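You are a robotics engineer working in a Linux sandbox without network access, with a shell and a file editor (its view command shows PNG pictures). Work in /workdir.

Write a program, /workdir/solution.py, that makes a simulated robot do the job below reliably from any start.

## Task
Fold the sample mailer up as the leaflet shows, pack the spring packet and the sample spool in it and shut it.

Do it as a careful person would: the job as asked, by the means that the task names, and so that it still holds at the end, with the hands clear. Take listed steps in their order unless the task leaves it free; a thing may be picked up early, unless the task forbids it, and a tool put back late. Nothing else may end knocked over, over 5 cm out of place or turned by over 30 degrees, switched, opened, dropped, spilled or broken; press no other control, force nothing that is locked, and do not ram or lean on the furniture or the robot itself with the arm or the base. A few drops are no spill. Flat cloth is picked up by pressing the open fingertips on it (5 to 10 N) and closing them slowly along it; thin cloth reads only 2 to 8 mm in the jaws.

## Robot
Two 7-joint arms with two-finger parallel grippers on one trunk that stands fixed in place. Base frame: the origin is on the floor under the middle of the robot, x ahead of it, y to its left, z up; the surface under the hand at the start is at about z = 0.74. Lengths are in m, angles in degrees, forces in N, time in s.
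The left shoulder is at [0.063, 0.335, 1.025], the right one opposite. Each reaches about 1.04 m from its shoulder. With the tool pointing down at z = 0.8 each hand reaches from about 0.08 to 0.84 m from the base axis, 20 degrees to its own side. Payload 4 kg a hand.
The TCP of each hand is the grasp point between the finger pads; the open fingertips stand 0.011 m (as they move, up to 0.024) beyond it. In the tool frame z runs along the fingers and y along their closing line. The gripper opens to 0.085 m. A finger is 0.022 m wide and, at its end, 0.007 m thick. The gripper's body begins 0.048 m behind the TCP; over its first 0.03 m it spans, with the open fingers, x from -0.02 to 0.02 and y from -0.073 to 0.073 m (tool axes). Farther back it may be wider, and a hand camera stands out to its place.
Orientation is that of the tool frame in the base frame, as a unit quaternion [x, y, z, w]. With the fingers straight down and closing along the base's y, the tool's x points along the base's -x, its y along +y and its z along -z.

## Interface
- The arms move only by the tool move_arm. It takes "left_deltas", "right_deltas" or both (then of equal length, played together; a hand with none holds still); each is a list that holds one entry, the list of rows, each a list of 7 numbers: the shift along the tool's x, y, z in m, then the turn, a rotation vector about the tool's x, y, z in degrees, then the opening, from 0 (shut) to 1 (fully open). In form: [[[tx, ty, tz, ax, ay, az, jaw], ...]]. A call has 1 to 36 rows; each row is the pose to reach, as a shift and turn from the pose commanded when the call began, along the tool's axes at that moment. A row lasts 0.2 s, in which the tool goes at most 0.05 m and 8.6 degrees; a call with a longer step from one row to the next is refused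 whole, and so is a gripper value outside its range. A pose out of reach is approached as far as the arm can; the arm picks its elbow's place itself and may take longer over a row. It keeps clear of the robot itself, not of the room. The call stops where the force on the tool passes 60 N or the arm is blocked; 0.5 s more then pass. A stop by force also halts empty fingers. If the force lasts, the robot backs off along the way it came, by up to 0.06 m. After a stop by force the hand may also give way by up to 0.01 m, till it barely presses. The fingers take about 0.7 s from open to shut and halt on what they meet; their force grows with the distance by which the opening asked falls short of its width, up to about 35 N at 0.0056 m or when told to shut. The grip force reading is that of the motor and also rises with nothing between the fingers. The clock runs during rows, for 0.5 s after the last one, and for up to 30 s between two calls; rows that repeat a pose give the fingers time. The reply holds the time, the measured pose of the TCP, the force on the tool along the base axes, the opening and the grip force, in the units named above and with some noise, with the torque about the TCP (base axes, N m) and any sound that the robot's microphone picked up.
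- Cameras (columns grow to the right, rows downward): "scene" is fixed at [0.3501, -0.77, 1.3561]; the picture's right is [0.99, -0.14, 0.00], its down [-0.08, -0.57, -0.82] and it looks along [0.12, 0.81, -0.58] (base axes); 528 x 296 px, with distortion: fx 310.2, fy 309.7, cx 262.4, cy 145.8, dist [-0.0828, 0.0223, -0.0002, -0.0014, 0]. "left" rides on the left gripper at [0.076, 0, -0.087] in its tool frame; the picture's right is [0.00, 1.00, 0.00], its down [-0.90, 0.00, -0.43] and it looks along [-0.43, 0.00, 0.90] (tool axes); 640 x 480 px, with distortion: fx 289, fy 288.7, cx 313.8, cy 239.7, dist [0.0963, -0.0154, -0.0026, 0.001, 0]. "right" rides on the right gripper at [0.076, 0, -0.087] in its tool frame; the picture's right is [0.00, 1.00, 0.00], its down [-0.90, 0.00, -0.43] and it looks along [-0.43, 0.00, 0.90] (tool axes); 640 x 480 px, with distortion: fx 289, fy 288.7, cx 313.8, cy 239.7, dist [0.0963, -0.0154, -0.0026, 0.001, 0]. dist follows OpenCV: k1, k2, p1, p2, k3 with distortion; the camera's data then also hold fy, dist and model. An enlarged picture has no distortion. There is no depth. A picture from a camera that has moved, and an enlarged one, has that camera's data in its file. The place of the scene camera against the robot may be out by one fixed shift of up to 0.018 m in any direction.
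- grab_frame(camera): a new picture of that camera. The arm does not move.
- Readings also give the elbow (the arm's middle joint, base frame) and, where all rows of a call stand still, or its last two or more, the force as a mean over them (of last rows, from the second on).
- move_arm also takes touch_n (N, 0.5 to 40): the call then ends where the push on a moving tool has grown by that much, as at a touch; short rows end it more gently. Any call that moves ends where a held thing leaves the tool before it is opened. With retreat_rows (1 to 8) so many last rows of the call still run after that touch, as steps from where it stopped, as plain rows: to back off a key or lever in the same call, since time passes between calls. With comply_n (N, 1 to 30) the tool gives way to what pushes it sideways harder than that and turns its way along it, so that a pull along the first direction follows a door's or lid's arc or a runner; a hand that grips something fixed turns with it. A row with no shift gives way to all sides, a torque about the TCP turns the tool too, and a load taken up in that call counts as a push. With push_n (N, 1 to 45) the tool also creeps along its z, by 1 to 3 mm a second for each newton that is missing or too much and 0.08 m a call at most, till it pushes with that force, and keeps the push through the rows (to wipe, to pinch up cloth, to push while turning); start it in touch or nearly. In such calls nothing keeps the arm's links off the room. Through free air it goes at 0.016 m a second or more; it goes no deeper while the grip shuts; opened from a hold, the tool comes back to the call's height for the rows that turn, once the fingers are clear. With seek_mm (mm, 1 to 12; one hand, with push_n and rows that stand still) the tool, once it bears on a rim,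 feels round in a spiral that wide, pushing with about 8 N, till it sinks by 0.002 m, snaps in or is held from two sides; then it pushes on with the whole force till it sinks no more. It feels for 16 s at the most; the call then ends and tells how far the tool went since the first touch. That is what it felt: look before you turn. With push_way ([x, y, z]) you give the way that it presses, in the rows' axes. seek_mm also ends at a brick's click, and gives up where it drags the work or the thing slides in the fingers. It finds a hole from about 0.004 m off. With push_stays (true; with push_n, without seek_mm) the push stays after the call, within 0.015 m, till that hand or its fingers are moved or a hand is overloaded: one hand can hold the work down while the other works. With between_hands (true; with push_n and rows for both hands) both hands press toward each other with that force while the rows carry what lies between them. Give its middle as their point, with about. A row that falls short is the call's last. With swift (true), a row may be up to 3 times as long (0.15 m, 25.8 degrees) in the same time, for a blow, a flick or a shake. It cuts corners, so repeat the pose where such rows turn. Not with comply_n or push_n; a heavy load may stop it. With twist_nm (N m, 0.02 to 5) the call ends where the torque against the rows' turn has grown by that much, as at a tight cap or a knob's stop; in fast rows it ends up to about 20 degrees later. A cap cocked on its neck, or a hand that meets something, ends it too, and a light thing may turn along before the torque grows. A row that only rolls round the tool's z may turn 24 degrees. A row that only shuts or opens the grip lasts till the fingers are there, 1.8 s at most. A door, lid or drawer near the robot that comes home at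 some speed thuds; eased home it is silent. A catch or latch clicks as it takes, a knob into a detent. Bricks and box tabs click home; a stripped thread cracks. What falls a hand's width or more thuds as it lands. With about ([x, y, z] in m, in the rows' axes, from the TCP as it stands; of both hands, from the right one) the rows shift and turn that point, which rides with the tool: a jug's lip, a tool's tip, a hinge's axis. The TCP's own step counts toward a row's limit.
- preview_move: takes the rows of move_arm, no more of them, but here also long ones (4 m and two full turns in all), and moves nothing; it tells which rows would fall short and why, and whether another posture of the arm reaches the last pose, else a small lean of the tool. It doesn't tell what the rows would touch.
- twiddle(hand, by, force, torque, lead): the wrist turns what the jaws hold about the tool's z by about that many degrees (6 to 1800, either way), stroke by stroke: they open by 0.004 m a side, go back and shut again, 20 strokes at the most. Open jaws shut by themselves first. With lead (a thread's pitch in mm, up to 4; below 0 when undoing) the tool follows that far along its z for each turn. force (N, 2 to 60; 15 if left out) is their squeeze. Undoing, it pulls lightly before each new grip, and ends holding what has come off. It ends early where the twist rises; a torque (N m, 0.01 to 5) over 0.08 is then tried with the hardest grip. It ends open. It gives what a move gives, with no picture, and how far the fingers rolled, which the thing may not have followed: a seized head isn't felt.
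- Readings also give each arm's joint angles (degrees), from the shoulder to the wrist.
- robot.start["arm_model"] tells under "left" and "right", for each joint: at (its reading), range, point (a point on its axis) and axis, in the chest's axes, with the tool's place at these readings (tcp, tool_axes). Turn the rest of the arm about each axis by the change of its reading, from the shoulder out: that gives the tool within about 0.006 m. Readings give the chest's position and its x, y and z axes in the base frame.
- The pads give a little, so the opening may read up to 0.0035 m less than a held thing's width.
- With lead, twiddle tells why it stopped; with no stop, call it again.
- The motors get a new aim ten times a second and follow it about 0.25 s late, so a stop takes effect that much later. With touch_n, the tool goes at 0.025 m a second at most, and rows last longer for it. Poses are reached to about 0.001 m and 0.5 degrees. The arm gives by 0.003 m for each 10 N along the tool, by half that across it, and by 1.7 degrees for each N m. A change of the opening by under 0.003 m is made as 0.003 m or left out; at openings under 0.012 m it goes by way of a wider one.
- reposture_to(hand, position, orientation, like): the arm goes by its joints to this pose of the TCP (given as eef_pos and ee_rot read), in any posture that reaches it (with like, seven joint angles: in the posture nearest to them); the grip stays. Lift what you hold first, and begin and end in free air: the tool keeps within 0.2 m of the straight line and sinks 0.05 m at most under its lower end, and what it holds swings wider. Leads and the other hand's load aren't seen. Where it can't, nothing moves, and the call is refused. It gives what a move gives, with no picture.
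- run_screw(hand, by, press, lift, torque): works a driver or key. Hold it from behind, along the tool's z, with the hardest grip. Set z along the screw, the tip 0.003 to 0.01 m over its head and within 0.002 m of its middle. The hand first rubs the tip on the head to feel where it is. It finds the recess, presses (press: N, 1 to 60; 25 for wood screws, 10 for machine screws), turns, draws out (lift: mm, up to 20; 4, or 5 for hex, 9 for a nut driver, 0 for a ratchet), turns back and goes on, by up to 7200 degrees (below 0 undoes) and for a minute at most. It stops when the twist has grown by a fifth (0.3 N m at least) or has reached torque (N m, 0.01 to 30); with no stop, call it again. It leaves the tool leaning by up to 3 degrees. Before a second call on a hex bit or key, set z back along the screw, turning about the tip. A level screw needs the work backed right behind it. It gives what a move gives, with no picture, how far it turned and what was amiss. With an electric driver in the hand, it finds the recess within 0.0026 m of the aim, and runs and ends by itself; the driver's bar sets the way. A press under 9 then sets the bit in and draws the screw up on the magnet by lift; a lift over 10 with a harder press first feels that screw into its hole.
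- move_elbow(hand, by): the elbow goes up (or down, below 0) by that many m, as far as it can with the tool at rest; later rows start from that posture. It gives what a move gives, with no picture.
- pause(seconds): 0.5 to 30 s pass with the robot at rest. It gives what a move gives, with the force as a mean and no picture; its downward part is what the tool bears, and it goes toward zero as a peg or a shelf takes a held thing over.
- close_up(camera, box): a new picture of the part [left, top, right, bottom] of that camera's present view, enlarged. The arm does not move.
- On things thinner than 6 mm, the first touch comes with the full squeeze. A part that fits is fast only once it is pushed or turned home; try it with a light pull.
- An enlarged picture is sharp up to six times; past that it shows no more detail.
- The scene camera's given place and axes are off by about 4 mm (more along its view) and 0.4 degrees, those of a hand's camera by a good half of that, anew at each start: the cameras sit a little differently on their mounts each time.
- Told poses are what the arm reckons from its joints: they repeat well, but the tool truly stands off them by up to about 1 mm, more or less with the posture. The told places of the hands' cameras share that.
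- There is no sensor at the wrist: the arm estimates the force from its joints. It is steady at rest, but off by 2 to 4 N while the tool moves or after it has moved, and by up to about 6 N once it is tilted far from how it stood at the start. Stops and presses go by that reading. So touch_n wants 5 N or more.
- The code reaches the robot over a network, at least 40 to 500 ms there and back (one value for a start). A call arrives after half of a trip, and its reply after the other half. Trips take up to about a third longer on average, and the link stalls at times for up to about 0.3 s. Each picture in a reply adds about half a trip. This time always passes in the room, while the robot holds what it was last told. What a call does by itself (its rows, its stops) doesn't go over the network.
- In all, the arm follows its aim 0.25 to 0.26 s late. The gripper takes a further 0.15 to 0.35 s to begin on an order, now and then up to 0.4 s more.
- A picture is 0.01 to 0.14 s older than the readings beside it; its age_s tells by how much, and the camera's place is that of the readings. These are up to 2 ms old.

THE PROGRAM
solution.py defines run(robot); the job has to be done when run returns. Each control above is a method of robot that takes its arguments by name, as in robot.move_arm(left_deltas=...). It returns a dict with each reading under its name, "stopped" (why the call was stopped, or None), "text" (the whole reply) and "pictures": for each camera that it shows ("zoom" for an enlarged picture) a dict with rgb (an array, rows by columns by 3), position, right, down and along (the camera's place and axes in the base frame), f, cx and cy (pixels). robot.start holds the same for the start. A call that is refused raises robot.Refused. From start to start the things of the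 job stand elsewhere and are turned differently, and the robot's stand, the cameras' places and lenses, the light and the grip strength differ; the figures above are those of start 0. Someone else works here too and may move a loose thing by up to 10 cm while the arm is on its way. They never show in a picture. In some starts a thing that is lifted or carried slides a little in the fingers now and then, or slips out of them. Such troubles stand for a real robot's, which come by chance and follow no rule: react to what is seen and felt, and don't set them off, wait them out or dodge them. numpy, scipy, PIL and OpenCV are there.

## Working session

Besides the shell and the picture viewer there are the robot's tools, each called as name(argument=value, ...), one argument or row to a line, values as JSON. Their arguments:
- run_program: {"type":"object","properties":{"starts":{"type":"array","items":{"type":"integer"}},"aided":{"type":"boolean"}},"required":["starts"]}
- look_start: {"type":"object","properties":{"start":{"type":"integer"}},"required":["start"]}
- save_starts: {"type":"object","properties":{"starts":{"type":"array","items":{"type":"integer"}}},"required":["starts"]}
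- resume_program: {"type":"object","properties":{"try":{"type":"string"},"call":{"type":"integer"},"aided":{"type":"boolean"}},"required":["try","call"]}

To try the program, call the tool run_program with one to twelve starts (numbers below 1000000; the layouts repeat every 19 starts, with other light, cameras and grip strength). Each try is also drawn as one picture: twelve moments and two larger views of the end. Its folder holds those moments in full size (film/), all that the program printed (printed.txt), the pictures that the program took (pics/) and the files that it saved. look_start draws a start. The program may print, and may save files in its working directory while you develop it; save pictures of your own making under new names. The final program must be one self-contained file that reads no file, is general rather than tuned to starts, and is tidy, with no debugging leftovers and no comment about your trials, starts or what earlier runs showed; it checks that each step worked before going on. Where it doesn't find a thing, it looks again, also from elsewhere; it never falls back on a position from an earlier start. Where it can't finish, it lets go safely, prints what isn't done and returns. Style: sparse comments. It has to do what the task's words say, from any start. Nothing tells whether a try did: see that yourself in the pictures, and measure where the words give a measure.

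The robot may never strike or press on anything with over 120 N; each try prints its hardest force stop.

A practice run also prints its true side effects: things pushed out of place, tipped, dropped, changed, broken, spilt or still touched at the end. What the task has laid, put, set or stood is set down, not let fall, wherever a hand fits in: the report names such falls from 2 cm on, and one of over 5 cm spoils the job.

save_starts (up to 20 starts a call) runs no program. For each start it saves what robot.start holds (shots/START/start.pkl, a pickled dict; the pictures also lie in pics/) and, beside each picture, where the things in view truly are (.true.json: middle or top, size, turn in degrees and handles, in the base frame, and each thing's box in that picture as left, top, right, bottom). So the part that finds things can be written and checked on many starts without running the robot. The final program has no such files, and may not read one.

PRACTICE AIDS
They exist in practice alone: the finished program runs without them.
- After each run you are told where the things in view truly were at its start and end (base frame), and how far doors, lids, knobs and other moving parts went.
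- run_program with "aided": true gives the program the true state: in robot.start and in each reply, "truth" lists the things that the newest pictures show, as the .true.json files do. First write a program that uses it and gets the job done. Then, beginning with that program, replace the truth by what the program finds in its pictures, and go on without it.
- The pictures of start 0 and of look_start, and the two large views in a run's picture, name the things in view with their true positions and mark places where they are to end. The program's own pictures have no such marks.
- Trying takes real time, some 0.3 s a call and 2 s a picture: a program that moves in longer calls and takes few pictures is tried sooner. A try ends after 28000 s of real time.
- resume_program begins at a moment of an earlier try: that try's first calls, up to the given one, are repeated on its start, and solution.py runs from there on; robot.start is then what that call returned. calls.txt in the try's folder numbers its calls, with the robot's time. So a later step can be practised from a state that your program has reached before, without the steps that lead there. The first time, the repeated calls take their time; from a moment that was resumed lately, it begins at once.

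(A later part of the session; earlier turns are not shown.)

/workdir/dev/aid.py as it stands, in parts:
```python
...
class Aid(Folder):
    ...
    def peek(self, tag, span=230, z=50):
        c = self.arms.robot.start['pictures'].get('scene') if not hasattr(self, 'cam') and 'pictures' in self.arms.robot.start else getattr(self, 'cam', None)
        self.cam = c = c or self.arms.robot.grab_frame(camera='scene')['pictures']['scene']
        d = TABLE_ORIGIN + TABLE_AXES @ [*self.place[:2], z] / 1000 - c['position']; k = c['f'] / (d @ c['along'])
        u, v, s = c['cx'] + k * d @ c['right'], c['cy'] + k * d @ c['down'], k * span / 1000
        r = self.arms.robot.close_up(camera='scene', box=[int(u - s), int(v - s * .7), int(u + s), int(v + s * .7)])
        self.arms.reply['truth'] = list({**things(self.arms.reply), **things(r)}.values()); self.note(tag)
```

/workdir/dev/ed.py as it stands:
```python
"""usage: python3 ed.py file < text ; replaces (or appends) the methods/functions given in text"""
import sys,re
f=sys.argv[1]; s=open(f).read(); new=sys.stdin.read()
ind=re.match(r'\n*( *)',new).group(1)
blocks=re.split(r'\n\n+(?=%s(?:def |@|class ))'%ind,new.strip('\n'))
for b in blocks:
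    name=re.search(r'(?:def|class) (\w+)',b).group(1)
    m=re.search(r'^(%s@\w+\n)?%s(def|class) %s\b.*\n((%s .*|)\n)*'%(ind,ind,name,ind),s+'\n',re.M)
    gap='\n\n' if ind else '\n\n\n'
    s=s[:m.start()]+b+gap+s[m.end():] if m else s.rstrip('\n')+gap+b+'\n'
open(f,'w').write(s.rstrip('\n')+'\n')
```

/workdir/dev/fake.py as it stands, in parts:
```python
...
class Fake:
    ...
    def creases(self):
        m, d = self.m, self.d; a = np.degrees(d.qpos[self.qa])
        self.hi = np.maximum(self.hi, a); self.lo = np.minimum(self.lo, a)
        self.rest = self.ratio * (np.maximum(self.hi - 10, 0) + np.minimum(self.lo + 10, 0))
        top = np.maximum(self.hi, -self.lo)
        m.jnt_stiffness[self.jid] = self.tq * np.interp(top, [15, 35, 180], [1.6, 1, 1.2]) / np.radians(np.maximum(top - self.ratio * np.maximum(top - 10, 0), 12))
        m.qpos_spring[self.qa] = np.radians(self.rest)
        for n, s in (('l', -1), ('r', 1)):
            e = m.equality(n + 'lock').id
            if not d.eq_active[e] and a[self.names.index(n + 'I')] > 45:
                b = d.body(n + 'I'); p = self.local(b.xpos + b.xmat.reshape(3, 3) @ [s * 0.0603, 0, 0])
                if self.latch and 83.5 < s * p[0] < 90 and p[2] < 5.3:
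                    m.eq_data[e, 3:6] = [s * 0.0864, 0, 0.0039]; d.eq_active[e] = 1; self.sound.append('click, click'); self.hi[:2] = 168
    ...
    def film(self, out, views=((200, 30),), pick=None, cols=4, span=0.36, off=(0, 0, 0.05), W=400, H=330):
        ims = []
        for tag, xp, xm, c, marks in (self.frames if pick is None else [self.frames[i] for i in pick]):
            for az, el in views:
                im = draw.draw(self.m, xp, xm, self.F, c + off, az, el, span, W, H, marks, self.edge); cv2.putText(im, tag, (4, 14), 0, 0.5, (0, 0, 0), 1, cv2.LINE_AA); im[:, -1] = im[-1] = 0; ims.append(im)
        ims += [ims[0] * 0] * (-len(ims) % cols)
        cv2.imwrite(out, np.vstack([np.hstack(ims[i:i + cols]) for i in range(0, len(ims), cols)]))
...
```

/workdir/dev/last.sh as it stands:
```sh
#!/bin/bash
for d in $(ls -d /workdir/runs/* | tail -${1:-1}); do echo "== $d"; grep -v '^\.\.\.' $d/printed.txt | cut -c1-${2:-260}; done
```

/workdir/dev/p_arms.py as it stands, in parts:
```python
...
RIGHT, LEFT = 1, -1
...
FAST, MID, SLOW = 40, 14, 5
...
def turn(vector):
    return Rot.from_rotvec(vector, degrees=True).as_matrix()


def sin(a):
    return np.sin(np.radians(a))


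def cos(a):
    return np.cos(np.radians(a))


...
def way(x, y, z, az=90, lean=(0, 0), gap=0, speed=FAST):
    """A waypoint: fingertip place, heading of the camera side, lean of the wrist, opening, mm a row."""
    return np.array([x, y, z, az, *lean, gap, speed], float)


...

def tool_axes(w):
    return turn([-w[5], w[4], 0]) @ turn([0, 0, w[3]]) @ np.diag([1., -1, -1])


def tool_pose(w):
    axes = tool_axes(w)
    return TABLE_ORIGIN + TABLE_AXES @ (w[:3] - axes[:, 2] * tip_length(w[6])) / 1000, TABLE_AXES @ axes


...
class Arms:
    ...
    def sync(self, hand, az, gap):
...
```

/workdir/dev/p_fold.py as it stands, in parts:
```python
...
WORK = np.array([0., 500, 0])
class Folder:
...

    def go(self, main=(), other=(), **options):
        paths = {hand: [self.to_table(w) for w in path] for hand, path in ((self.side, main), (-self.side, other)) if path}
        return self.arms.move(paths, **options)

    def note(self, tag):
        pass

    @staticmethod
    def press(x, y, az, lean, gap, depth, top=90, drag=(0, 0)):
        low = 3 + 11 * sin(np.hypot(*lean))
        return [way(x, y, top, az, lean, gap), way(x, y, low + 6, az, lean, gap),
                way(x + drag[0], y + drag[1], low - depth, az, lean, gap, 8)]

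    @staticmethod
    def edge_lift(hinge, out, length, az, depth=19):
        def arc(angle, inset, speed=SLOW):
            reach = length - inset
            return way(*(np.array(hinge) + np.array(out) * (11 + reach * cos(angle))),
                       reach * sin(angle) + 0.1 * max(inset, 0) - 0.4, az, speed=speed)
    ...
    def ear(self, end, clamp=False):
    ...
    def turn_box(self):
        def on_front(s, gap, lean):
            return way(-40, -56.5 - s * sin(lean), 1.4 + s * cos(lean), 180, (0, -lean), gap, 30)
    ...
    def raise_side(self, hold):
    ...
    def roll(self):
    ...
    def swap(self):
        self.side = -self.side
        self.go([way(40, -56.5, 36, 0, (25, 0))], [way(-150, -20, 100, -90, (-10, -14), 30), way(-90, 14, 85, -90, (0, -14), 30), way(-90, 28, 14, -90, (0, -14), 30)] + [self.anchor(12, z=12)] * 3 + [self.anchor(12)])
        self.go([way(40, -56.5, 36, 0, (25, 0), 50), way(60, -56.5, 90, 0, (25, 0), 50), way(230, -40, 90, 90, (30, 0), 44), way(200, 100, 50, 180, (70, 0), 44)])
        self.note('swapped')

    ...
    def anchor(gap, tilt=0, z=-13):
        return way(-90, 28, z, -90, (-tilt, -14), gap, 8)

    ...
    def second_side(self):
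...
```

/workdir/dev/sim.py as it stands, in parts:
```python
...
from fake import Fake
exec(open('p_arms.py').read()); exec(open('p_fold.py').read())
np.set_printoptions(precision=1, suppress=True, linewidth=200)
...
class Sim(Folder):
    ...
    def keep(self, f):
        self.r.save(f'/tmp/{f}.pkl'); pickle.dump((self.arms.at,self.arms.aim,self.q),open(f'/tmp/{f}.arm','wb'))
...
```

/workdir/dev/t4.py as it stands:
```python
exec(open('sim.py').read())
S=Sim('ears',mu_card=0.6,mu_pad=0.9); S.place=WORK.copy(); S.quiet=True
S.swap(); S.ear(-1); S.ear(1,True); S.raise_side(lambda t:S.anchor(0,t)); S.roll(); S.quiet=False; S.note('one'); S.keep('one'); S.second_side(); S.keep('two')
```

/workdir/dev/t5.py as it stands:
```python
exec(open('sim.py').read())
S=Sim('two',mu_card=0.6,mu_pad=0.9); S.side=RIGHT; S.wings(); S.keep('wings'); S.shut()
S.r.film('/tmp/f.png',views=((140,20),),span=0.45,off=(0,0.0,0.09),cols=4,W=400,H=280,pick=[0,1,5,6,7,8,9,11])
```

```bash
cd /workdir/dev; time python3 t5.py 2>&1 | cut -c1-330 | sed -E 's/(lO\/l.e|lI\/l.e|rO\/r.e|rI\/r.e|.T\/..e|base\/.I):[0-9]+ //g; s/(lfe|rfe|lbe|rbe)=[0-9]+ //g'
```

```text
wing t=9 F=83 B=89 lO=90 lT=76 lI=105 rO=89 rT=85 rI=94 L=4 rW=31 K=43 off [-0.6 -2.3 -0.7] tilt 1 peak 6 hands 48 arms -9 LOCK 
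      now rW/R.b_finger:3 lO/L.a_pad:35 lI/L.b_pad:32 | was rO/R.b_pad:34 rI/R.a_pad:35
wing c t=12 F=83 B=89 lO=90 lT=76 lI=105 rO=89 rT=85 rI=94 rW=177 K=44 off [-1.9  1.7  1.2] tilt 1 peak 9 hands 999 arms 348 LOCK 
      now L/R.a_pad:5 rW/R.b_pad:7 lO/L.a_pad:37 lI/L.b_pad:31 | was 
wing done t=15 F=83 B=89 lO=89 lT=77 lI=104 rO=89 rT=85 rI=94 rW=93 K=44 off [ 0.8 -0.3 -0.1] tilt 0 peak 5 hands 999 arms 354 LOCK 
      now lO/L.a_pad:34 lI/L.b_pad:33 | was rW/R.b_pad:3
wing t=31 F=90 B=82 lO=46 lT=55 lI=54 rO=89 rT=85 rI=94 L=10 lW=34 rW=93 K=44 off [ 4.4 -2.2 -0.5] tilt 3 peak 8 hands 83 arms -48 LOCK {'right': (45, [64, 59, 72, 118, 91, -78, -175])}
      now F/R.a_pad:35 F/R.b_pad:33 lI/lW:6 lW/L.a_finger:3 lW/L.a_pad:2 | was lO/L.a_pad:34 lI/L.b_pad:34 K/L.box:2 lW/L.a_finger:7 rW/R.b_coupler:2
wing c t=34 F=87 B=87 lO=44 lT=54 lI=53 rO=89 rT=84 rI=95 L=2 lW=176 rW=93 K=44 off [ 5.4  0.7 -1.8] tilt 0 peak 13 hands 999 arms 339 LOCK 
      now F/R.a_pad:34 F/R.b_pad:34 L/L.b_pad:5 lW/L.a_pad:7 lW/L.b_pad:3 | was 
wing done t=36 F=87 B=84 lO=44 lT=54 lI=53 rO=89 rT=85 rI=95 lW=92 rW=93 K=44 off [ 2.5  0.3 -0.9] tilt 0 peak 3 hands 999 arms 343 LOCK 
      now F/R.a_pad:34 F/R.b_pad:34 | was lW/L.a_pad:2
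half t=41 F=83 B=91 lO=43 lT=53 lI=53 rO=89 rT=85 rI=94 L=11 lW=92 rW=67 K=44 off [ -2.  -20.6  15. ] tilt 2 peak 31 hands 999 arms 286 LOCK 
      now F/R.a_pad:41 F/R.b_pad:36 B/rT:7 L/L.a_finger:19 rT/rW:5 rW/R.b_coupler:12 | was L/L.a_coupler:9
ready t=49 F=91 B=91 lO=43 lT=53 lI=53 rO=89 rT=85 rI=94 L=2 lW=92 rW=93 K=44 off [ 16.9 -28.   30.5] tilt 0 peak 14 hands 999 arms 276 LOCK {'right': (0, [59, 57, 79, 121, 95, -90, -169])}
      now B/rT:1 | was F/R.a_pad:9 F/R.b_pad:6 L/L.a_coupler:11 rW/R.b_coupler:6
tuck t=53 F=91 B=91 lO=43 lT=53 lI=53 rO=89 rT=85 rI=94 L=3 lW=92 rW=93 K=44 off [ 19.  -33.3  31.9] tilt 0 peak 1 hands 999 arms 500 LOCK 
      now B/rT:1 L/L.b_pad:1 | was 
in t=54 F=91 B=91 lO=43 lT=53 lI=53 rO=89 rT=85 rI=94 L=2 lW=92 rW=93 K=44 off [ 25.7 -45.5  35.2] tilt 0 peak 3 hands 999 arms 537 LOCK 
      now B/rT:1 L/L.b_pad:1 | was L/L.b_pad:2
pressed t=59 F=91 B=91 lO=43 lT=53 lI=53 rO=89 rT=85 rI=94 lW=92 rW=93 K=44 off [ 31.2 -53.6  37.7] tilt 0 peak 5 hands 999 arms 551 LOCK 
      now | was L/L.b_pad:4
end t=62 F=90 B=91 lO=43 lT=53 lI=53 rO=89 rT=85 rI=94 lW=92 rW=93 K=44 off [ 31.2 -53.6  37.7] tilt 0 peak 0 hands 999 arms 598 LOCK 
      now | was 
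real	0m7.029s
user	0m6.956s
sys	0m0.112s
```

View /tmp/f.png

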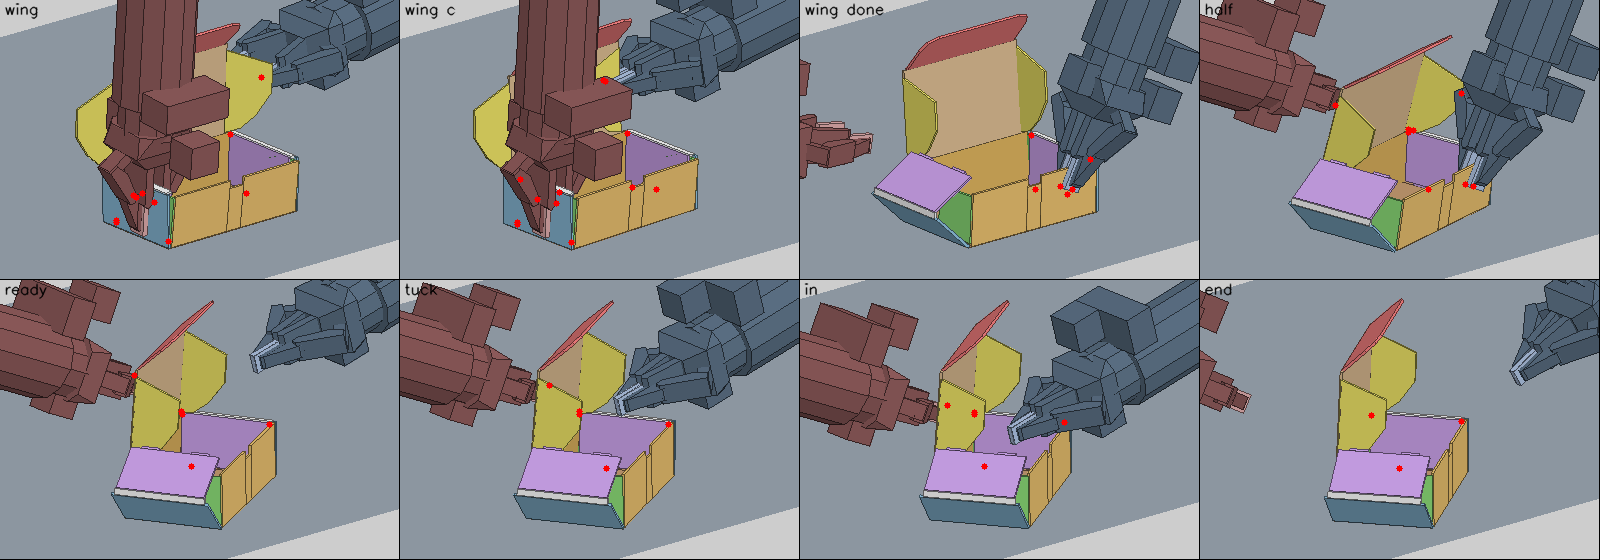

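```bash
cd /workdir/dev; sed -i 's/83.5 < s \* p\[0\] < 90 and p\[2\] < 5.3/83.5 < s * p[0] < 92 and p[2] < 6.5/' fake.py
python3 - <<'EOF'
import re
s=open('p_fold.py').read()
for n in ('ears','on_front'):
    s=re.sub(r'(    @\w+\n)?    def %s\b.*\n((     .*|)\n)*'%n,'',s,count=1) if n=='ears' else re.sub(r'    @staticmethod\n    def on_front\b.*\n((     .*|)\n)*','',s)
open('p_fold.py','w').write(s)
EOF
python3 ed.py p_fold.py <<'EOF'
    @staticmethod
    def corner(gap, back=0):
        return way(57 + back * 0.7, -59, 63 + back * 0.7, 180, (60, 0), gap, MID if back < 20 else FAST)

    def take_corner(self):
        self.go([self.corner(24, 90), self.corner(24, 35), self.corner(24)] + [self.corner(0)] * 3)
        self.side = -self.side

    def leave_wall(self):
        self.go([way(86, -8, 10, 270, (0, -5), 26)] * 3 + [way(86, -15, 90, 270, (0, -5), 26), way(170, -40, 120, 225, (40, 0), 26)])

    def tuck(self):
        def at(k, x=56, gap=None, speed=8):
            return self.astride(90, k, 22, 22, x, gap, speed)
        self.go([way(175, 20, 210, 150, (80, 0), 60), at(10, 150, 60, FAST) + [0, 15, 5, 0, 0, 0, 0, 0], at(10, 56, 60, FAST) + [0, 15, 5, 0, 0, 0, 0, 0]] + [at(k) for k in (40, 70, 100, 130, 160)] + [at(180, gap=0)] * 4)
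        self.note('tuck')
        self.go([at(180, gap=30)] * 2 + [at(180, 120, 30, MID), at(180, 175, 44, FAST)])

    @staticmethod
    def astride(rise, bend, on_lid, on_tuck, x, gap=None, speed=8):
        """Jaws from the side over the tuck's crease, one pad edge on the lid and one on the tuck."""
        lid, tuck = (np.array([-cos(a), sin(a)]) for a in (rise, rise - bend))
        crease = [57.5, 64.4] + 109.7 * lid
        a, b = crease - on_lid * lid, crease + on_tuck * tuck
        slope = np.degrees(np.arctan2(b[1] - a[1], a[0] - b[0] + 1e-6))
        y, z = (a + b) / 2 + 12 * np.array([sin(slope), cos(slope)])
        return way(x, y, z - 1, 180 - slope, (86, 0), np.linalg.norm(a - b) + 2 if gap is None else gap, speed)

    def wing(self):
        def at(x, y, gap, speed=FAST):
            return way(x, y, 122, 180, (80, 0), gap, speed)
        self.go([at(175, 108, 44), at(122, 108, 44), at(122, 88, 44, 6), at(108, 63, 44, 6), at(58, 62, 44, 8)] + [at(54, 60, 0)] * 4)
        self.note('wing')
        self.go([at(58, 62, 44)] * 2 + [at(110, 63, 44, MID), at(170, 50, 44)])

    def wings(self):
        self.leave_wall()
        self.take_corner()
        self.leave_wall()
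        self.tuck()
        self.wing()
        self.take_corner()
        self.note('one wing')
        self.go([self.corner(24)] * 3 + [self.corner(24, 90), way(190, 0, 122, 180, (80, 0), 44)])
        self.wing()

    def shut(self):
        def at(rise, bend, x=52, gap=None, speed=8):
            return self.astride(rise, bend, 35, 25, x, gap, speed)

        def push(z, speed=FAST):
            return way(-20, -30, z, 0, (-25, 0), 0, speed)
        self.go([at(98, 75, 160, speed=FAST), at(98, 75, speed=FAST), at(85, 75), at(70, 80), at(55, 85)])
        self.note('half')
        self.go(other=[mirrored(w) for w in [self.corner(14)] * 3 + [self.corner(14, 15), self.corner(14, 20) + [60, 0, 15, 0, 0, 0, 0, 0]]] + [way(-150, -60, 160, 0, (-45, 0))])
        self.note('free')
        self.go([at(45, 100), at(36, 118), at(28, 118, speed=4), at(20, 110, speed=4)])
        self.note('in')
        self.go(other=[push(140), push(96, 8)])
        self.go([at(20, 110, gap=50), at(20, 110, 100, 50, MID), way(190, -20, 150, 180, (70, 0), 50)])
        self.note('held')
        self.go(other=[push(62, 4)])
        self.note('pressed')
        self.go(other=[push(90, 8), push(150), way(-190, -20, 170, 0, (-40, 0))])
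        self.note('end')

    def to_table(self, w):
        w = mirrored(w) if self.side == LEFT else w.copy()
        spin = turn([0, 0, self.place[2]])[:2, :2]
        w[:2], w[3], w[4:6] = self.place[:2] + spin @ w[:2], w[3] + self.place[2], spin @ w[4:6]
        return w
EOF
python3 - <<'EOF'
s=open('/workdir/dev/p_arms.py').read()
s=s.replace('''def tool_axes(w):''','''def mirrored(w):
    return w * [-1, 1, 1, -1, -1, 1, 1, 1] + [0, 0, 0, 180, 0, 0, 0, 0]


def tool_axes(w):''',1)
open('/workdir/dev/p_arms.py','w').write(s)
EOF
cat > flt.sh <<'EOF'
#!/bin/bash
sed -E 's/(.[OIT]\/..e|base\/.I):[0-9]+ //g; s/(lfe|rfe|lbe|rbe|[lr][OTI])=[0-9]+ //g' | cut -c1-260
EOF
chmod +x flt.sh
cat > t5.py <<'EOF'
exec(open('sim.py').read())
S=Sim('two',mu_card=0.6,mu_pad=0.9); S.side=RIGHT; S.wings(); S.keep('wings'); S.shut()
S.r.film('/tmp/f.png',views=((140,20),),span=0.45,off=(0,0.0,0.09),cols=4,W=400,H=280,pick=[0,2,4,5,6,7,8,9])
EOF
python3 t4.py | tail -2 | ./flt.sh; python3 t5.py 2>&1 | ./flt.sh
```

```text
rocked t=93 F=87 B=87 K=44 off [-0.8  2.7  0.2] tilt 0 peak 6 hands 49 arms -7 LOCKLOCK 
      now lO/L.a_pad:35 lI/L.b_pad:33 rO/R.b_pad:34 rI/R.a_pad:34 | was 
tuck t=21 F=90 B=87 L=3 K=179 off [-0.2 -3.2  0.4] tilt 0 peak 17 hands 45 arms -2 LOCKLOCK 
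      now F/R.a_pad:34 F/R.b_pad:34 L/L.a_pad:16 L/L.b_pad:26 K/L.a_pad:19 K/L.b_pad:7 | was lO/L.a_pad:35 lI/L.b_pad:33 rO/R.b_pad:34 rI/R.a_pad:34
wing t=29 F=90 B=91 L=-2 lW=161 K=94 off [ 8.5  2.3 -4.1] tilt 3 peak 16 hands 999 arms 549 LOCKLOCK 
      now F/R.a_pad:34 F/R.b_pad:35 L/L.b_pad:31 lW/L.a_pad:32 lW/L.b_pad:5 | was K/L.a_pad:12 lW/L.a_finger:6
one wing t=35 F=90 B=91 lW=83 K=94 off [ 1.3 -2.6  0. ] tilt 0 peak 9 hands 999 arms 514 LOCKLOCK 
      now F/L.a_pad:34 F/L.b_pad:34 F/R.a_pad:34 F/R.b_pad:34 | was lW/L.a_pad:7
wing t=44 F=90 B=91 L=-2 lW=83 rW=178 K=94 off [-7.2  2.1  3.9] tilt 3 peak 15 hands 999 arms 515 LOCKLOCK 
      now F/L.a_pad:35 F/L.b_pad:34 B/lT:1 B/rT:1 L/R.a_pad:25 L/R.b_pad:8 rW/R.a_pad:11 rW/R.b_pad:25 | was rW/R.b_finger:5
half t=52 F=90 B=91 L=28 lW=85 rW=93 K=99 off [ 0.6 -4.  -0.5] tilt 0 peak 7 hands 999 arms 636 LOCKLOCK 
      now F/L.a_pad:34 F/L.b_pad:33 B/lT:2 B/rT:2 L/R.a_pad:3 | was rW/R.b_pad:5
free t=54 F=90 B=91 L=28 lW=85 rW=93 K=99 off [ 0.6 -4.1 -0.5] tilt 0 peak 4 hands 999 arms 637 LOCKLOCK 
      now B/lT:2 B/rT:2 L/R.a_pad:3 | was 
in t=57 F=90 B=91 L=66 lW=88 rW=93 K=122 off [-0.7 -4.  -0.1] tilt 0 peak 6 hands 999 arms 701 LOCKLOCK 
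      now B/lT:1 B/rT:1 L/R.a_pad:6 K/R.b_pad:3 | was 
held t=62 F=90 B=91 L=72 lW=88 rW=93 K=103 off [-3.1  2.   4.1] tilt 0 peak 6 hands 999 arms 500 LOCKLOCK 
      now B/lT:2 B/rT:2 L/L.b_pad:2 | was L/R.a_pad:6 K/R.b_pad:3 L/L.b_pad:6
pressed t=65 F=89 B=91 L=91 lW=89 rW=93 K=93 off [-3.2  2.6  4.1] tilt 0 peak 8 hands 999 arms 547 LOCKLOCK 
      now K/base:5 B/lT:1 B/rT:1 L/L.b_pad:8 | was L/L.a_pad:4
end t=68 F=89 B=91 L=49 lW=88 rW=93 K=94 off [-3.3  2.   4.4] tilt 0 peak 2 hands 999 arms 542 LOCKLOCK 
      now | was L/L.b_pad:2 L/L.a_pad:2
```

```bash
cd /workdir/dev
python3 ed.py p_fold.py <<'EOF'
    def wing(self):
        def at(x, y, gap, speed=FAST):
            return way(x, y + gap / 2, 122, 180, (80, 0), gap, speed)
        self.go([at(175, 86, 44), at(122, 86, 44), at(122, 66, 44, 6), at(115, 40, 50, 8), at(88, 24, 55, 8), at(55, 28, 50, 8), at(50, 45, 26, 6)] + [at(52, 58, 0)] * 4)
        self.note('wing')
        self.go([at(58, 32, 50)] * 2 + [at(110, 32, 50, MID), at(170, 30, 44)])
EOF
python3 t5.py 2>&1 | ./flt.sh | grep -A1 wing
cat > e8.py <<'EOF'
def run(robot):
    S = Aid(robot); S.side=RIGHT; S.place=WORK.copy(); S.arms.sync(RIGHT,180,44)
    w=S.to_table(way(-40,-56.5,36.4,180)); S.arms.at[LEFT]=w; S.arms.aim[LEFT]=tool_pose(w)
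    S.peek('start')
    S.swap(); S.ear(-1); S.ear(1,True); S.raise_side(lambda t:S.anchor(0,t)); S.roll(); S.peek('one')
    S.second_side(); S.peek('two')
    S.wings(); S.peek('wings',230,90)
    S.shut(); S.peek('shut')
EOF
cat p_arms.py p_fold.py aid.py e8.py > ../solution.py
```

```text
wing t=30 F=90 B=89 L=1 lW=180 K=94 off [ 2.4 -1.5 -1.1] tilt 2 peak 16 hands 999 arms 549 LOCKLOCK 
      now F/R.a_pad:34 F/R.b_pad:34 L/L.a_pad:17 L/L.b_pad:20 lW/L.a_pad:17 lW/L.b_pad:14 | was K/L.a_pad:12 lW/L.a_finger:4
one wing t=35 F=90 B=87 lW=94 K=94 off [ 0.7 -2.4 -0. ] tilt 0 peak 3 hands 999 arms 514 LOCKLOCK 
      now F/L.a_pad:34 F/L.b_pad:34 F/R.a_pad:34 F/R.b_pad:34 | was L/L.b_pad:4 lW/L.a_pad:3
wing t=45 F=90 B=89 L=1 lW=94 rW=180 K=94 off [-1.4 -1.5  1. ] tilt 2 peak 8 hands 999 arms 516 LOCKLOCK 
      now F/L.a_pad:34 F/L.b_pad:34 L/R.a_pad:19 L/R.b_pad:17 rW/R.a_pad:15 rW/R.b_pad:17 | was rW/R.b_finger:6
```

resume_program(
  try="019_start0",
  call=32,
  aided=true,
)

```text
start 0: the program ran to its end; ended at 320 s after 55 calls; force stops 0; side effects: none; picture: runs/027_start0/film.png
truly, at the start (base frame, m): sample mailer middle [0.497, 0.06, 0.741], turned 152.0 degrees; spring packet middle [0.429, -0.32, 0.749], turned 64.0 degrees; sample mailer inside top [0.495, 0.056, 0.743], turned 152.0 degrees; sample spool middle [0.4, 0.337, 0.749], turned -89.0 degrees; sample mailer left lid wing middle [0.509, -0.144, 0.741], turned to 0.0 degrees (shut 90.0, open 0.0); sample mailer right front ear middle [0.435, 0.19, 0.741], turned to -0.0 degrees (shut 90.0, open 0.0); sample mailer left back ear middle [0.559, -0.07, 0.741], turned to 0.0 degrees (shut 90.0, open 0.0); sample mailer lid middle [0.416, -0.095, 0.741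], turned to -0.0 degrees (shut 90.0, open 0.0); sample mailer front wall middle [0.538, 0.138, 0.741], turned to 0.0 degrees (shut 90.0, open 0.0); sample mailer tuck flap middle [0.378, -0.168, 0.741], turned to -0.0 degrees (shut 90.0, open 0.0); sample mailer back wall middle [0.456, -0.018, 0.741], turned to -0.0 degrees (shut 90.0, open 0.0); sample mailer left outer wall middle [0.608, 0.002, 0.741], turned to -0.0 degrees (shut 90.0, open 0.0); sample mailer left wall top middle [0.639, -0.014, 0.741], turned to 0.0 degrees (shut 90.0, open 0.0); sample mailer left inner wall middle [0.669, -0.03, 0.741], turned to 0.0 degrees (shut 90.0, open 0.0); sample mailer right outer wall middle [0.386, 0.118, 0.741], turned to -0.0 degrees (shut 90.0, open 0.0); sample mailer left front ear middle [0.639, 0.083, 0.741], turned to -0.0 degrees (shut 90.0, open 0.0)
truly, at the end (base frame, m): sample mailer middle [0.464, 0.0, 0.741], turned -90.0 degrees; spring packet middle [0.417, -0.32, 0.749], turned 66.0 degrees; sample mailer inside top [0.468, 0.0, 0.743], turned -90.0 degrees; sample spool middle [0.4, 0.337, 0.749], turned -89.0 degrees; sample mailer right inner wall middle [0.463, -0.194, 0.743], turned to 0.2 degrees (shut 90.0, open 0.0); sample mailer right wall top middle [0.463, -0.16, 0.742], turned to 0.9 degrees (shut 90.0, open 0.0); sample mailer right front ear middle [0.413, -0.106, 0.777], turned to 49.9 degrees (shut 90.0, open 0.0); sample mailer right back ear middle [0.53, -0.089, 0.779], turned to 91.9 degrees (shut 90.0, open 0.0); sample mailer right outer wall middle [0.463, -0.125, 0.742], turned to 0.4 degrees (shut 90.0, open 0.0); sample mailer left inner wall middle [0.464, 0.194, 0.742], turned to 0.1 degrees (shut 90.0, open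 0.0); sample mailer left front ear middle [0.42, 0.09, 0.779], turned to 90.6 degrees (shut 90.0, open 0.0); sample mailer left wall top middle [0.464, 0.16, 0.742], turned to 0.1 degrees (shut 90.0, open 0.0); sample mailer right lid wing middle [0.618, -0.106, 0.808], turned to 0.4 degrees (shut 90.0, open 0.0); sample mailer left outer wall middle [0.464, 0.125, 0.742], turned to 0.2 degrees (shut 90.0, open 0.0); sample mailer left back ear middle [0.545, 0.115, 0.759], turned to 1.3 degrees (shut 90.0, open 0.0); sample mailer left lid wing middle [0.618, 0.105, 0.808], turned to 0.1 degrees (shut 90.0, open 0.0)
truly, parts that move: sample mailer left lid wing turns from 90 (shut) to 0 (open) degrees: 0 at the start, 0 to 0.2 on the way, 0.1 at the end; sample mailer right front ear turns from 90 (shut) to 0 (open) degrees: -0 at the start, -0 to 149.5 on the way, 49.9 at the end; sample mailer left back ear turns from 90 (shut) to 0 (open) degrees: 0 at the start, -1 to 3.2 on the way, 1.3 at the end; sample mailer lid turns from 90 (shut) to 0 (open) degrees: -0 at the start, -0.6 to -0 on the way, -0.6 at the end; sample mailer front wall turns from 90 (shut) to 0 (open) degrees: 0 at the start, 0 to 90 on the way, 68.5 at the end; sample mailer tuck flap turns from 90 (shut) to 0 (open) degrees: -0 at the start, -0 to 38.7 on the way, 38.7 at the end; sample mailer back wall turns from 90 (shut) to 0 (open) degrees: -0 at the start, -0 to 64.1 on the way, 34.5 at the end; sample mailer left outer wall turns from 90 (shut) to 0 (open) degrees: -0 at the start, -0 to 5.5 on the way, 0.2 at the end
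 lbe=1 rbe=93 off [  0.3 -36.8  -0.4] tilt 0 FL 2 0 6 FR 0 0 4 | qL 16 44 -25 106 36 35 116 qR 6 53 -45 99 55 51 103 gaps 2.9 2.4
rocked t=241 F=72 B=35 lfe=90 rfe=50 lbe=1 rbe=93 off [ -0.2 -36.4  -0.2] tilt 0 FL 2 0 5 FR -1 0 2 | qL 16 44 -24 106 36 35 116 qR 6 52 -45 99 55 50 103 gaps 2.9 2.9
two t=241 F=72 B=35 lfe=90 rfe=50 lbe=1 rbe=92 off [ -0.2 -36.4  -0.2] tilt 0 FL 2 0 5 FR -1 0 2 | qL 16 44 -24 106 36 35 116 qR 6 52 -45 99 55 50 103 gaps 2.9 2.9
tuck t=265 F=70 B=34 lfe=91 rfe=50 lbe=1 rbe=92 K=39 off [ -0.1 -36.4  -0.2] tilt 0 FL 3 2 0 FR 1 0 -1 | qL -41 82 -59 98 -35 43 133 qR -42 78 -62 117 5 15 95 gaps 0.0 0.0
wing t=275 F=70 B=34 lfe=91 rfe=50 lbe=1 rbe=92 K=39 off [ -0.1 -36.4  -0.2] tilt 0 FL 2 0 1 FR 0 0 -1 | qL -39 82 -57 98 -33 40 132 qR -42 78 -62 117 5 15 94 gaps 0.0 0.0
one wing t=282 F=68 B=34 lfe=91 rfe=50 lbe=1 rbe=92 off [  0.  -36.4  -0.2] tilt 0 FL 2 0 -1 FR 1 0 0 | qL -40 73 -56 124 -32 11 132 qR -42 78 -62 117 5 15 94 gaps 0.0 0.0
wing t=293 F=68 B=34 lfe=91 rfe=50 lbe=1 rbe=92 K=39 off [  0.1 -36.4  -0.2] tilt 0 FL 1 -1 0 FR 0 -2 -2 | qL -40 73 -56 124 -32 11 132 qR -41 94 -73 91 0 39 104 gaps 0.0 0.0
wings t=296 F=68 B=34 lfe=91 rfe=50 lbe=1 rbe=92 off [  0.  -36.4  -0.2] tilt 0 FL 1 -1 0 FR -1 1 -3 | qL -40 73 -56 124 -32 11 132 qR -52 93 -72 87 1 54 105 gaps 0.0 44.4
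half t=302 F=68 B=34 lfe=91 rfe=50 lbe=1 rbe=92 off [  0.  -36.4  -0.2] tilt 0 FL 3 0 1 FR 0 2 -2 | qL -40 73 -56 124 -32 11 132 qR -46 96 -71 103 -10 33 94 gaps 0.0 47.3
free t=305 F=68 B=34 lfe=91 rfe=50 rbe=92 K=39 off [  0.  -36.4  -0.2] tilt 0 FL 2 1 0 FR 1 -1 -2 | qL -44 37 -49 120 -30 38 115 qR -46 96 -71 103 -10 33 94 gaps 0.0 47.3
in t=309 F=68 B=34 lfe=91 rfe=50 rbe=92 off [  0.  -36.4  -0.2] tilt 0 FL 2 1 0 FR 0 -1 0 | qL -44 37 -49 120 -30 38 115 qR -51 108 -74 106 13 31 124 gaps 0.0 37.2
held t=315 F=68 B=34 lfe=91 rfe=50 lbe=1 rbe=92 off [ -0.  -36.4  -0.2] tilt 0 FL 2 0 0 FR -2 0 -1 | qL 5 35 -28 109 -15 29 76 qR -60 80 -71 104 3 46 100 gaps 0.0 49.9
pressed t=317 F=68 B=34 lfe=91 rfe=50 lbe=1 rbe=92 off [  0.  -36.4  -0.2] tilt 0 FL 2 0 1 FR -2 0 -1 | qL 5 39 -28 111 -14 23 77 qR -60 80 -72 104 3 46 100 gaps 0.0 49.9
end t=320 F=68 lfe=91 rfe=50 lbe=1 rbe=92 off [  0.  -36.4  -0.2] tilt 0 FL 2 0 0 FR 0 -1 -2 | qL -39 33 -40 111 -26 48 112 qR -60 80 -72 104 3 46 100 gaps 0.0 49.9
shut t=320 F=68 lfe=91 rfe=50 lbe=1 rbe=92 off [  0.  -36.4  -0.2] tilt 0 FL 2 0 0 FR 0 -1 -2 | qL -39 33 -40 111 -26 48 112 qR -60 80 -72 104 3 46 100 gaps 0.0 49.9
```

```bash
cd /workdir/dev; sed -i 's/S.place=WORK.copy()/S.place=np.array([0.,460,0])/' e8.py; python3 - <<'EOF'
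s=open('/workdir/dev/aid.py').read()
s+='''

def pad():
    for _ in range(30): print('...' + ' ' * 100)
'''
open('/workdir/dev/aid.py','w').write(s)
EOF
echo "    pad()" >> e8.py; cat p_arms.py p_fold.py aid.py e8.py > ../solution.py
```

```text
(no output)
```

resume_program(
  try="019_start0",
  call=32,
  aided=true,
)

```text
start 0: the program ran to its end; ended at 324 s after 55 calls; force stops 0; side effects: none; picture: runs/028_start0/film.png
truly, at the start (base frame, m): sample mailer middle [0.497, 0.06, 0.741], turned 152.0 degrees; spring packet middle [0.429, -0.32, 0.749], turned 64.0 degrees; sample mailer inside top [0.495, 0.056, 0.743], turned 152.0 degrees; sample spool middle [0.4, 0.337, 0.749], turned -89.0 degrees; sample mailer left lid wing middle [0.509, -0.144, 0.741], turned to 0.0 degrees (shut 90.0, open 0.0); sample mailer right front ear middle [0.435, 0.19, 0.741], turned to -0.0 degrees (shut 90.0, open 0.0); sample mailer left back ear middle [0.559, -0.07, 0.741], turned to 0.0 degrees (shut 90.0, open 0.0); sample mailer lid middle [0.416, -0.095, 0.741], turned to -0.0 degrees (shut 90.0, open 0.0); sample mailer front wall middle [0.538, 0.138, 0.741], turned to 0.0 degrees (shut 90.0, open 0.0); sample mailer tuck flap middle [0.378, -0.168, 0.741], turned to -0.0 degrees (shut 90.0, open 0.0); sample mailer back wall middle [0.456, -0.018, 0.741], turned to -0.0 degrees (shut 90.0, open 0.0); sample mailer left outer wall middle [0.608, 0.002, 0.741], turned to -0.0 degrees (shut 90.0, open 0.0); sample mailer left wall top middle [0.639, -0.014, 0.741], turned to 0.0 degrees (shut 90.0, open 0.0); sample mailer left inner wall middle [0.669, -0.03, 0.741], turned to 0.0 degrees (shut 90.0, open 0.0); sample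 mailer right outer wall middle [0.386, 0.118, 0.741], turned to -0.0 degrees (shut 90.0, open 0.0); sample mailer left front ear middle [0.639, 0.083, 0.741], turned to -0.0 degrees (shut 90.0, open 0.0)
truly, at the end (base frame, m): sample mailer middle [0.47, 0.024, 0.741], turned -84.0 degrees; spring packet middle [0.418, -0.288, 0.749], turned 66.0 degrees; sample mailer inside top [0.473, 0.025, 0.743], turned -84.0 degrees; sample spool middle [0.4, 0.337, 0.749], turned -89.0 degrees; sample mailer left inner wall middle [0.459, 0.128, 0.809], turned to 70.8 degrees (shut 90.0, open 0.0); sample mailer right wall top middle [0.483, -0.114, 0.789], turned to 38.7 degrees (shut 90.0, open 0.0); sample mailer right inner wall middle [0.481, -0.09, 0.81], turned to 61.0 degrees (shut 90.0, open 0.0); sample mailer left lid wing middle [0.567, 0.14, 0.848], turned to 1.2 degrees (shut 90.0, open 0.0); sample mailer left outer wall middle [0.458, 0.137, 0.766], turned to 51.8 degrees (shut 90.0, open 0.0); sample mailer left front ear middle [0.417, 0.113, 0.778], turned to 82.0 degrees (shut 90.0, open 0.0); sample mailer right outer wall middle [0.481, -0.091, 0.763], turned to 43.7 degrees (shut 90.0, open 0.0); sample mailer right front ear middle [0.435, -0.069, 0.778], turned to 90.8 degrees (shut 90.0, open 0.0); sample mailer left back ear middle [0.508, 0.115, 0.779], turned to 97.4 degrees (shut 90.0, open 0.0); sample mailer right back ear middle [0.525, -0.06, 0.78], turned to 92.3 degrees (shut 90.0, open 0.0); sample mailer right lid wing middle [0.589, -0.07, 0.847], turned to -1.4 degrees (shut 90.0, open 0.0); sample mailer tuck flap middle [0.597, 0.037, 0.923], turned to 38.8 degrees (shut 90.0, open 0.0)
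truly, parts that move: sample mailer left lid wing turns from 90 (shut) to 0 (open) degrees: 0 at the start, -0.6 to 1.5 on the way, 1.2 at the end; sample mailer right front ear turns from 90 (shut) to 0 (open) degrees: -0 at the start, -0 to 112.5 on the way, 90.8 at the end; sample mailer left back ear turns from 90 (shut) to 0 (open) degrees: 0 at the start, -1 to 172 on the way, 97.4 at the end; sample mailer lid turns from 90 (shut) to 0 (open) degrees: -0 at the start, -2.5 to 6.2 on the way, -1.1 at the end; sample mailer front wall turns from 90 (shut) to 0 (open) degrees: 0 at the start, 0 to 92.3 on the way, 70.3 at the end; sample mailer tuck flap turns from 90 (shut) to 0 (open) degrees: -0 at the start, -0 to 39.4 on the way, 38.8 at the end; sample mailer back wall turns from 90 (shut) to 0 (open) degrees: -0 at the start, -0 to 83.3 on the way, 64 at the end; sample mailer left outer wall turns from 90 (shut) to 0 (open) degrees: -0 at the start, -1.9 to 90.5 on the way, 51.8 at the end
   
...                                                                                                    
...                                                                                                    
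...                                                                                                    
...                                                                                                    
...                                                                                                    
...                                                                                                    
...                                                                                                    
...                                                                                                    
...                                                                                                    
...                                                                                                    
...                                                                                                    
...                                                                                                    
...                                                                                                    
...                                                                                                    
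...                                                                                                    
...                                                                                                    
...                                                                                                    
...                                                                                                    
...                                                                                                    
...                                                                                                    
...                                                                                                    
...                                                                                                    
...                                                                                                    
...
```

```bash
cd /workdir/dev; ./last.sh 1 250
```

```text
== /workdir/runs/028_start0
start t=130 F=90 B=64 rfe=91 rbe=93 rT=1 off [ 0.  10.1  0. ] tilt 0 FL 0 -2 3 FR -1 -2 -1 | qL 61 41 33 104 -30 44 -102 qR -61 87 -55 113 -2 34 121 gaps 2.9 44.4
swapped t=145 F=70 B=64 rfe=91 rbe=91 rT=1 off [-2.2 10.6 -0.2] tilt 0 FL 2 1 1 FR 3 -7 34 | qL -46 83 -53 82 -12 56 120 qR 26 42 -12 111 47 22 102 gaps 43.6 12.1
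ear c t=150 F=85 B=64 lfe=161 rfe=91 rbe=91 rT=1 off [-2.3 10.7 -0.2] tilt 0 FL 4 0 -1 FR 3 -7 34 | qL -48 89 -57 118 -13 18 126 qR 26 42 -12 111 47 22 102 gaps 12.3 12.3
ear c t=157 B=79 lfe=85 rfe=91 lbe=172 rbe=90 rT=1 off [-2.7  7.5  2. ] tilt 0 FL 1 6 2 FR 3 -7 33 | qL -40 87 -57 97 -15 32 121 qR 26 42 -13 111 47 22 103 gaps 10.3 12.3
under t=172 F=69 B=81 rfe=91 lbe=97 rbe=92 lO=-2 lT=-2 lI=-2 rO=8 rT=1 off [1.8 6.6 2.2] tilt 8 FL 3 1 0 FR 4 -10 38 | qL -62 96 -78 105 48 48 159 qR 19 40 -14 116 51 11 103 gaps 0.0 3.3
rest t=177 F=69 B=81 rfe=91 lbe=97 rbe=92 lO=38 lT=2 lI=2 rT=1 off [-0.   7.7  2.2] tilt 0 FL 1 0 -1 FR 6 -9 37 | qL -53 76 -79 111 48 45 142 qR 26 41 -13 111 48 22 102 gaps 0.0 2.9
break t=184 F=92 B=81 lfe=90 rfe=91 lbe=97 rbe=92 lO=90 lT=24 lI=12 rT=1 off [-0.   8.4  2.1] tilt 1 FL -2 0 -1 FR 5 -7 36 | qL 22 33 -24 138 -42 -32 84 qR 26 42 -13 111 48 22 102 gaps 70.4 2.9
flat t=187 F=92 B=81 lfe=90 rfe=91 lbe=97 rbe=92 lO=90 lT=67 lI=25 rT=1 off [-0.   8.8  1.9] tilt 0 FL -4 -4 18 FR 4 -6 35 | qL 25 39 -25 136 -43 -38 82 qR 26 42 -13 111 48 22 102 gaps 73.7 2.9
down t=193 F=81 B=81 lfe=91 rfe=91 lbe=91 rbe=92 lO=90 lT=67 lI=91 rT=1 off [-0.   9.   1.8] tilt 0 FL 1 1 4 FR 4 -6 35 | qL 17 44 -25 105 36 35 115 qR 26 42 -13 111 48 22 102 gaps 33.2 2.9
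shut t=195 F=81 B=81 lfe=90 rfe=91 lbe=90 rbe=92 lO=90 lT=65 lI=112 rT=1 off [-0.   9.1  1.8] tilt 0 FL 2 -2 1 FR 4 -6 35 | qL 16 44 -25 106 36 34 115 qR 26 42 -13 111 48 22 102 gaps 12.8 2.9
rocked t=198 F=82 B=81 lfe=90 rfe=91 lbe=90 rbe=92 lO=90 lT=63 lI=117 rT=1 off [-0.2  9.6  1.6] tilt 0 FL -2 0 4 FR 4 -5 35 | qL 18 44 -24 104 36 37 114 qR 26 42 -13 111 48 23 102 gaps 9.7 2.9
rocked t=202 F=81 B=81 lfe=90 rfe=91 lbe=90 rbe=92 lO=90 lT=61 lI=119 rT=1 off [-0.2  9.9  1.4] tilt 0 FL -1 -2 4 FR 4 -4 35 | qL 18 44 -23 105 35 36 115 qR 25 42 -13 111 48 23 102 gaps 9.9 2.9
rocked t=205 F=81 B=81 lfe=90 rfe=91 lbe=90 rbe=92 lO=90 lT=60 lI=119 rT=1 off [-0.3 10.2  1.3] tilt 0 FL -3 1 6 FR 4 -5 35 | qL 18 44 -23 105 36 36 115 qR 26 42 -13 111 48 23 102 gaps 9.7 3.3
one t=205 F=81 B=81 lfe=90 rfe=91 lbe=90 rbe=92 lO=90 lT=60 lI=119 rT=1 off [-0.3 10.2  1.3] tilt 0 FL -3 1 6 FR 4 -5 35 | qL 18 44 -23 105 36 36 115 qR 26 42 -13 111 48 23 102 gaps 9.7 3.3
free t=209 F=81 B=81 lfe=90 rfe=91 lbe=90 lO=90 lT=61 lI=119 rT=1 off [ 1.6  8.2 -0.1] tilt 0 FL 2 -2 7 FR 0 0 0 | qL 17 43 -24 106 36 34 116 qR -42 50 -60 112 19 36 159 gaps 9.2 0.0
under t=212 F=81 B=81 lfe=90 rfe=91 lbe=90 lO=90 lT=61 lI=119 rT=1 off [-1.2  7.3 -0.5] tilt 9 FL 2 -2 8 FR 5 0 14 | qL 7 43 -29 111 35 24 121 qR -62 94 -77 107 47 47 160 gaps 9.2 0.0
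rest t=218 F=82 B=82 lfe=90 rfe=91 lbe=90 rbe=92 lO=90 lT=61 lI=118 rO=39 rT=2 rI=2 off [1.  8.2 0. ] tilt 0 FL 1 0 5 FR -1 -1 2 | qL 17 43 -24 106 36 34 115 qR -54 74 -78 112 47 43 143 gaps 9.2 0.0
break t=226 F=82 B=82 lfe=90 rfe=106 lbe=90 rbe=107 lO=90 lT=62 lI=118 rO=92 rT=18 rI=12 off [-0.2  9.6  0.4] tilt 0 FL 0 -1 6 FR 6 -2 -1 | qL 17 43 -24 106 36 34 115 qR -6 71 -85 138 115 84 -59 gaps 9.2 71.3
flat t=229 F=82 B=82 lfe=90 rfe=107 lbe=90 rbe=108 lO=90 lT=62 lI=118 rO=93 rT=80 rI=11 off [-0.8 10.2  0.6] tilt 0 FL -1 -2 5 FR 4 -7 15 | qL 17 43 -24 106 36 34 116 qR -1 75 -80 137 121 87 -62 gaps 9.2 73.3
down t=235 F=82 B=82 lfe=90 rfe=92 lbe=90 rbe=92 lO=90 lT=62 lI=117 rO=90 rT=74 rI=83 off [0.8 8.2 0. ] tilt 0 FL 0 -1 8 FR 3 0 3 | qL 17 43 -24 106 36 34 116 qR 1 56 -56 106 65 53 91 gaps 9.2 33.7
shut t=238 F=82 B=82 lfe=90 rfe=90 lbe=90 rbe=90 lO=90 lT=63 lI=117 rO=90 rT=68 rI=112 off [0.  8.2 0. ] tilt 0 FL -2 -2 8 FR 1 1 0 | qL 17 43 -24 106 36 34 116 qR 0 55 -56 107 65 52 92 gaps 9.2 9.2
rocked t=241 F=82 B=82 lfe=90 rfe=90 lbe=90 rbe=90 lO=90 lT=63 lI=117 rO=90 rT=67 rI=113 off [0.2 8.4 0.2] tilt 0 FL 0 -1 10 FR 5 -2 4 | qL 17 43 -24 106 36 34 116 qR 1 55 -55 106 64 54 92 gaps 9.2 9.7
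rocked t=244 F=82 B=82 lfe=90 rfe=90 lbe=90 rbe=90 lO=90 lT=63 lI=116 rO=90 rT=68 rI=112 off [0.2 8.2 0. ] tilt 0 FL 0 1 6 FR 5 0 3 | qL 17 43 -24 106 36 34 116 qR 1 55 -56 106 65 54 92 gaps 9.2 9.7
rocked t=247 F=82 B=82 lfe=90 rfe=90 lbe=90 rbe=90 lO=90 lT=64 lI=116 rO=90 rT=69 rI=111 off [0.6 8.2 0.1] tilt 0 FL 0 1 6 FR 3 0 3 | qL 17 43 -24 106 36 34 116 qR 1 55 -55 106 64 54 92 gaps 9.2 9.7
two t=247 F=82 B=82 lfe=90 rfe=90 lbe=90 rbe=90 lO=90 lT=64 lI=116 rO=90 rT=69 rI=111 off [0.6 8.2 0.1] tilt 0 FL 0 1 6 FR 3 0 3 | qL 17 43 -24 106 36 34 116 qR 1 55 -55 106 64 54 92 gaps 9.2 9.7
tuck t=270 F=82 rfe=108 lbe=89 rbe=92 lT=40 lI=71 rO=66 rT=40 rI=75 L=4 K=39 off [0.9 5.8 0. ] tilt 0 FL -3 1 9 FR 0 1 12 | qL -41 82 -59 99 -36 43 134 qR -44 80 -64 125 23 9 78 gaps 0.0 3.5
wing t=280 F=79 rfe=91 lbe=89 rbe=92 lO=51 lT=40 lI=71 rO=52 rT=41 rI=66 L=-2 K=39 off [ 7.  11.3 -4. ] tilt 0 FL -6 5 3 FR 4 -1 12 | qL -39 82 -57 98 -32 40 132 qR -44 79 -64 125 23 9 78 gaps 5.3 4.4
one wing t=287 F=80 B=73 lfe=108 rfe=91 lbe=137 rbe=92 lO=74 lT=30 lI=83 rO=51 rT=41 rI=65 lW=1 off [1.  5.6 0.2] tilt 1 FL 6 7 20 FR 0 -3 11 | qL -40 73 -57 123 -36 12 135 qR -44 80 -64 125 23 9 78 gaps 0.0 3.5
wing t=297 F=86 lfe=127 rfe=91 lbe=152 rbe=92 lO=81 lT=30 lI=83 rO=44 rT=39 rI=61 off [-14.7   7.8   7.1] tilt 0 FL 4 2 13 FR 0 -2 -2 | qL -40 73 -56 123 -36 12 135 qR -46 100 -79 100 16 34 91 gaps 0.0 0.0
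wings t=300 F=87 B=76 lfe=126 lbe=152 rbe=92 lO=81 lT=30 lI=83 rO=44 rT=39 rI=61 lW=1 rW=-1 off [-14.8   7.8   7.1] tilt 0 FL 3 2 13 FR -1 0 -2 | qL -40 73 -56 123 -36 12 135 qR -58 99 -80 96 16 50 94 gaps 0.0 44.0
half t=306 F=87 B=75 lfe=125 rfe=91 lbe=152 rbe=92 lO=81 lT=30 lI=82 rO=44 rT=39 rI=61 rW=-1 off [-15.    7.8   7.1] tilt 0 FL 4 2 13 FR 0 0 -1 | qL -40 73 -56 123 -36 12 135 qR -51 102 -76 111 8 28 80 gaps 0.0 46.9
free t=310 F=70 lfe=82 rfe=91 rbe=92 lO=52 lT=36 lI=71 rO=44 rT=39 rI=61 L=-1 lW=1 rW=-1 off [-24.2   9.6   5.7] tilt 0 FL 1 2 0 FR -1 0 -2 | qL -43 36 -49 120 -31 38 116 qR -51 102 -76 111 8 28 80 gaps 0.0 46.9
in t=313 F=70 B=64 lfe=82 rfe=91 rbe=92 lO=52 lT=36 lI=71 rO=44 rT=39 rI=61 lW=1 rW=-1 off [-24.2   9.6   5.8] tilt 0 FL 1 2 0 FR 0 0 0 | qL -43 36 -49 120 -31 38 116 qR -56 114 -77 113 31 29 110 gaps 0.0 37.6
held t=318 F=70 B=64 lfe=82 rfe=91 lbe=97 rbe=92 lO=52 lT=36 lI=71 rO=44 rT=39 rI=61 L=-1 off [-24.2   9.6   5.8] tilt 0 FL 1 1 1 FR -1 -1 -2 | qL 5 35 -27 109 -15 28 76 qR -66 86 -79 111 17 44 87 gaps 0.0 49.5
pressed t=321 F=70 B=64 lfe=82 rfe=91 lbe=97 rbe=92 lO=52 lT=36 lI=71 rO=44 rT=39 rI=61 L=-1 off [-24.2   9.6   5.8] tilt 0 FL 1 0 0 FR -1 -1 -2 | qL 5 39 -27 111 -14 23 77 qR -66 86 -79 111 17 44 87 gaps 0.0 49.5
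end t=324 lfe=82 rfe=91 lbe=97 rbe=92 lO=52 lT=36 lI=71 rO=44 rT=39 rI=61 lW=1 rW=-1 K=39 off [-24.    9.7   6. ] tilt 0 FL 1 -2 1 FR 0 -2 -2 | qL -39 33 -40 111 -27 48 112 qR -66 86 -79 111 17 44 87 gaps 0.0 49.5
shut t=324 lfe=82 rfe=91 lbe=97 rbe=92 lO=52 lT=36 lI=71 rO=44 rT=39 rI=61 lW=1 rW=-1 K=39 off [-24.    9.7   6. ] tilt 0 FL 1 -2 1 FR 0 -2 -2 | qL -39 33 -40 111 -27 48 112 qR -66 86 -79 111 17 44 87 gaps 0.0 49.5
```

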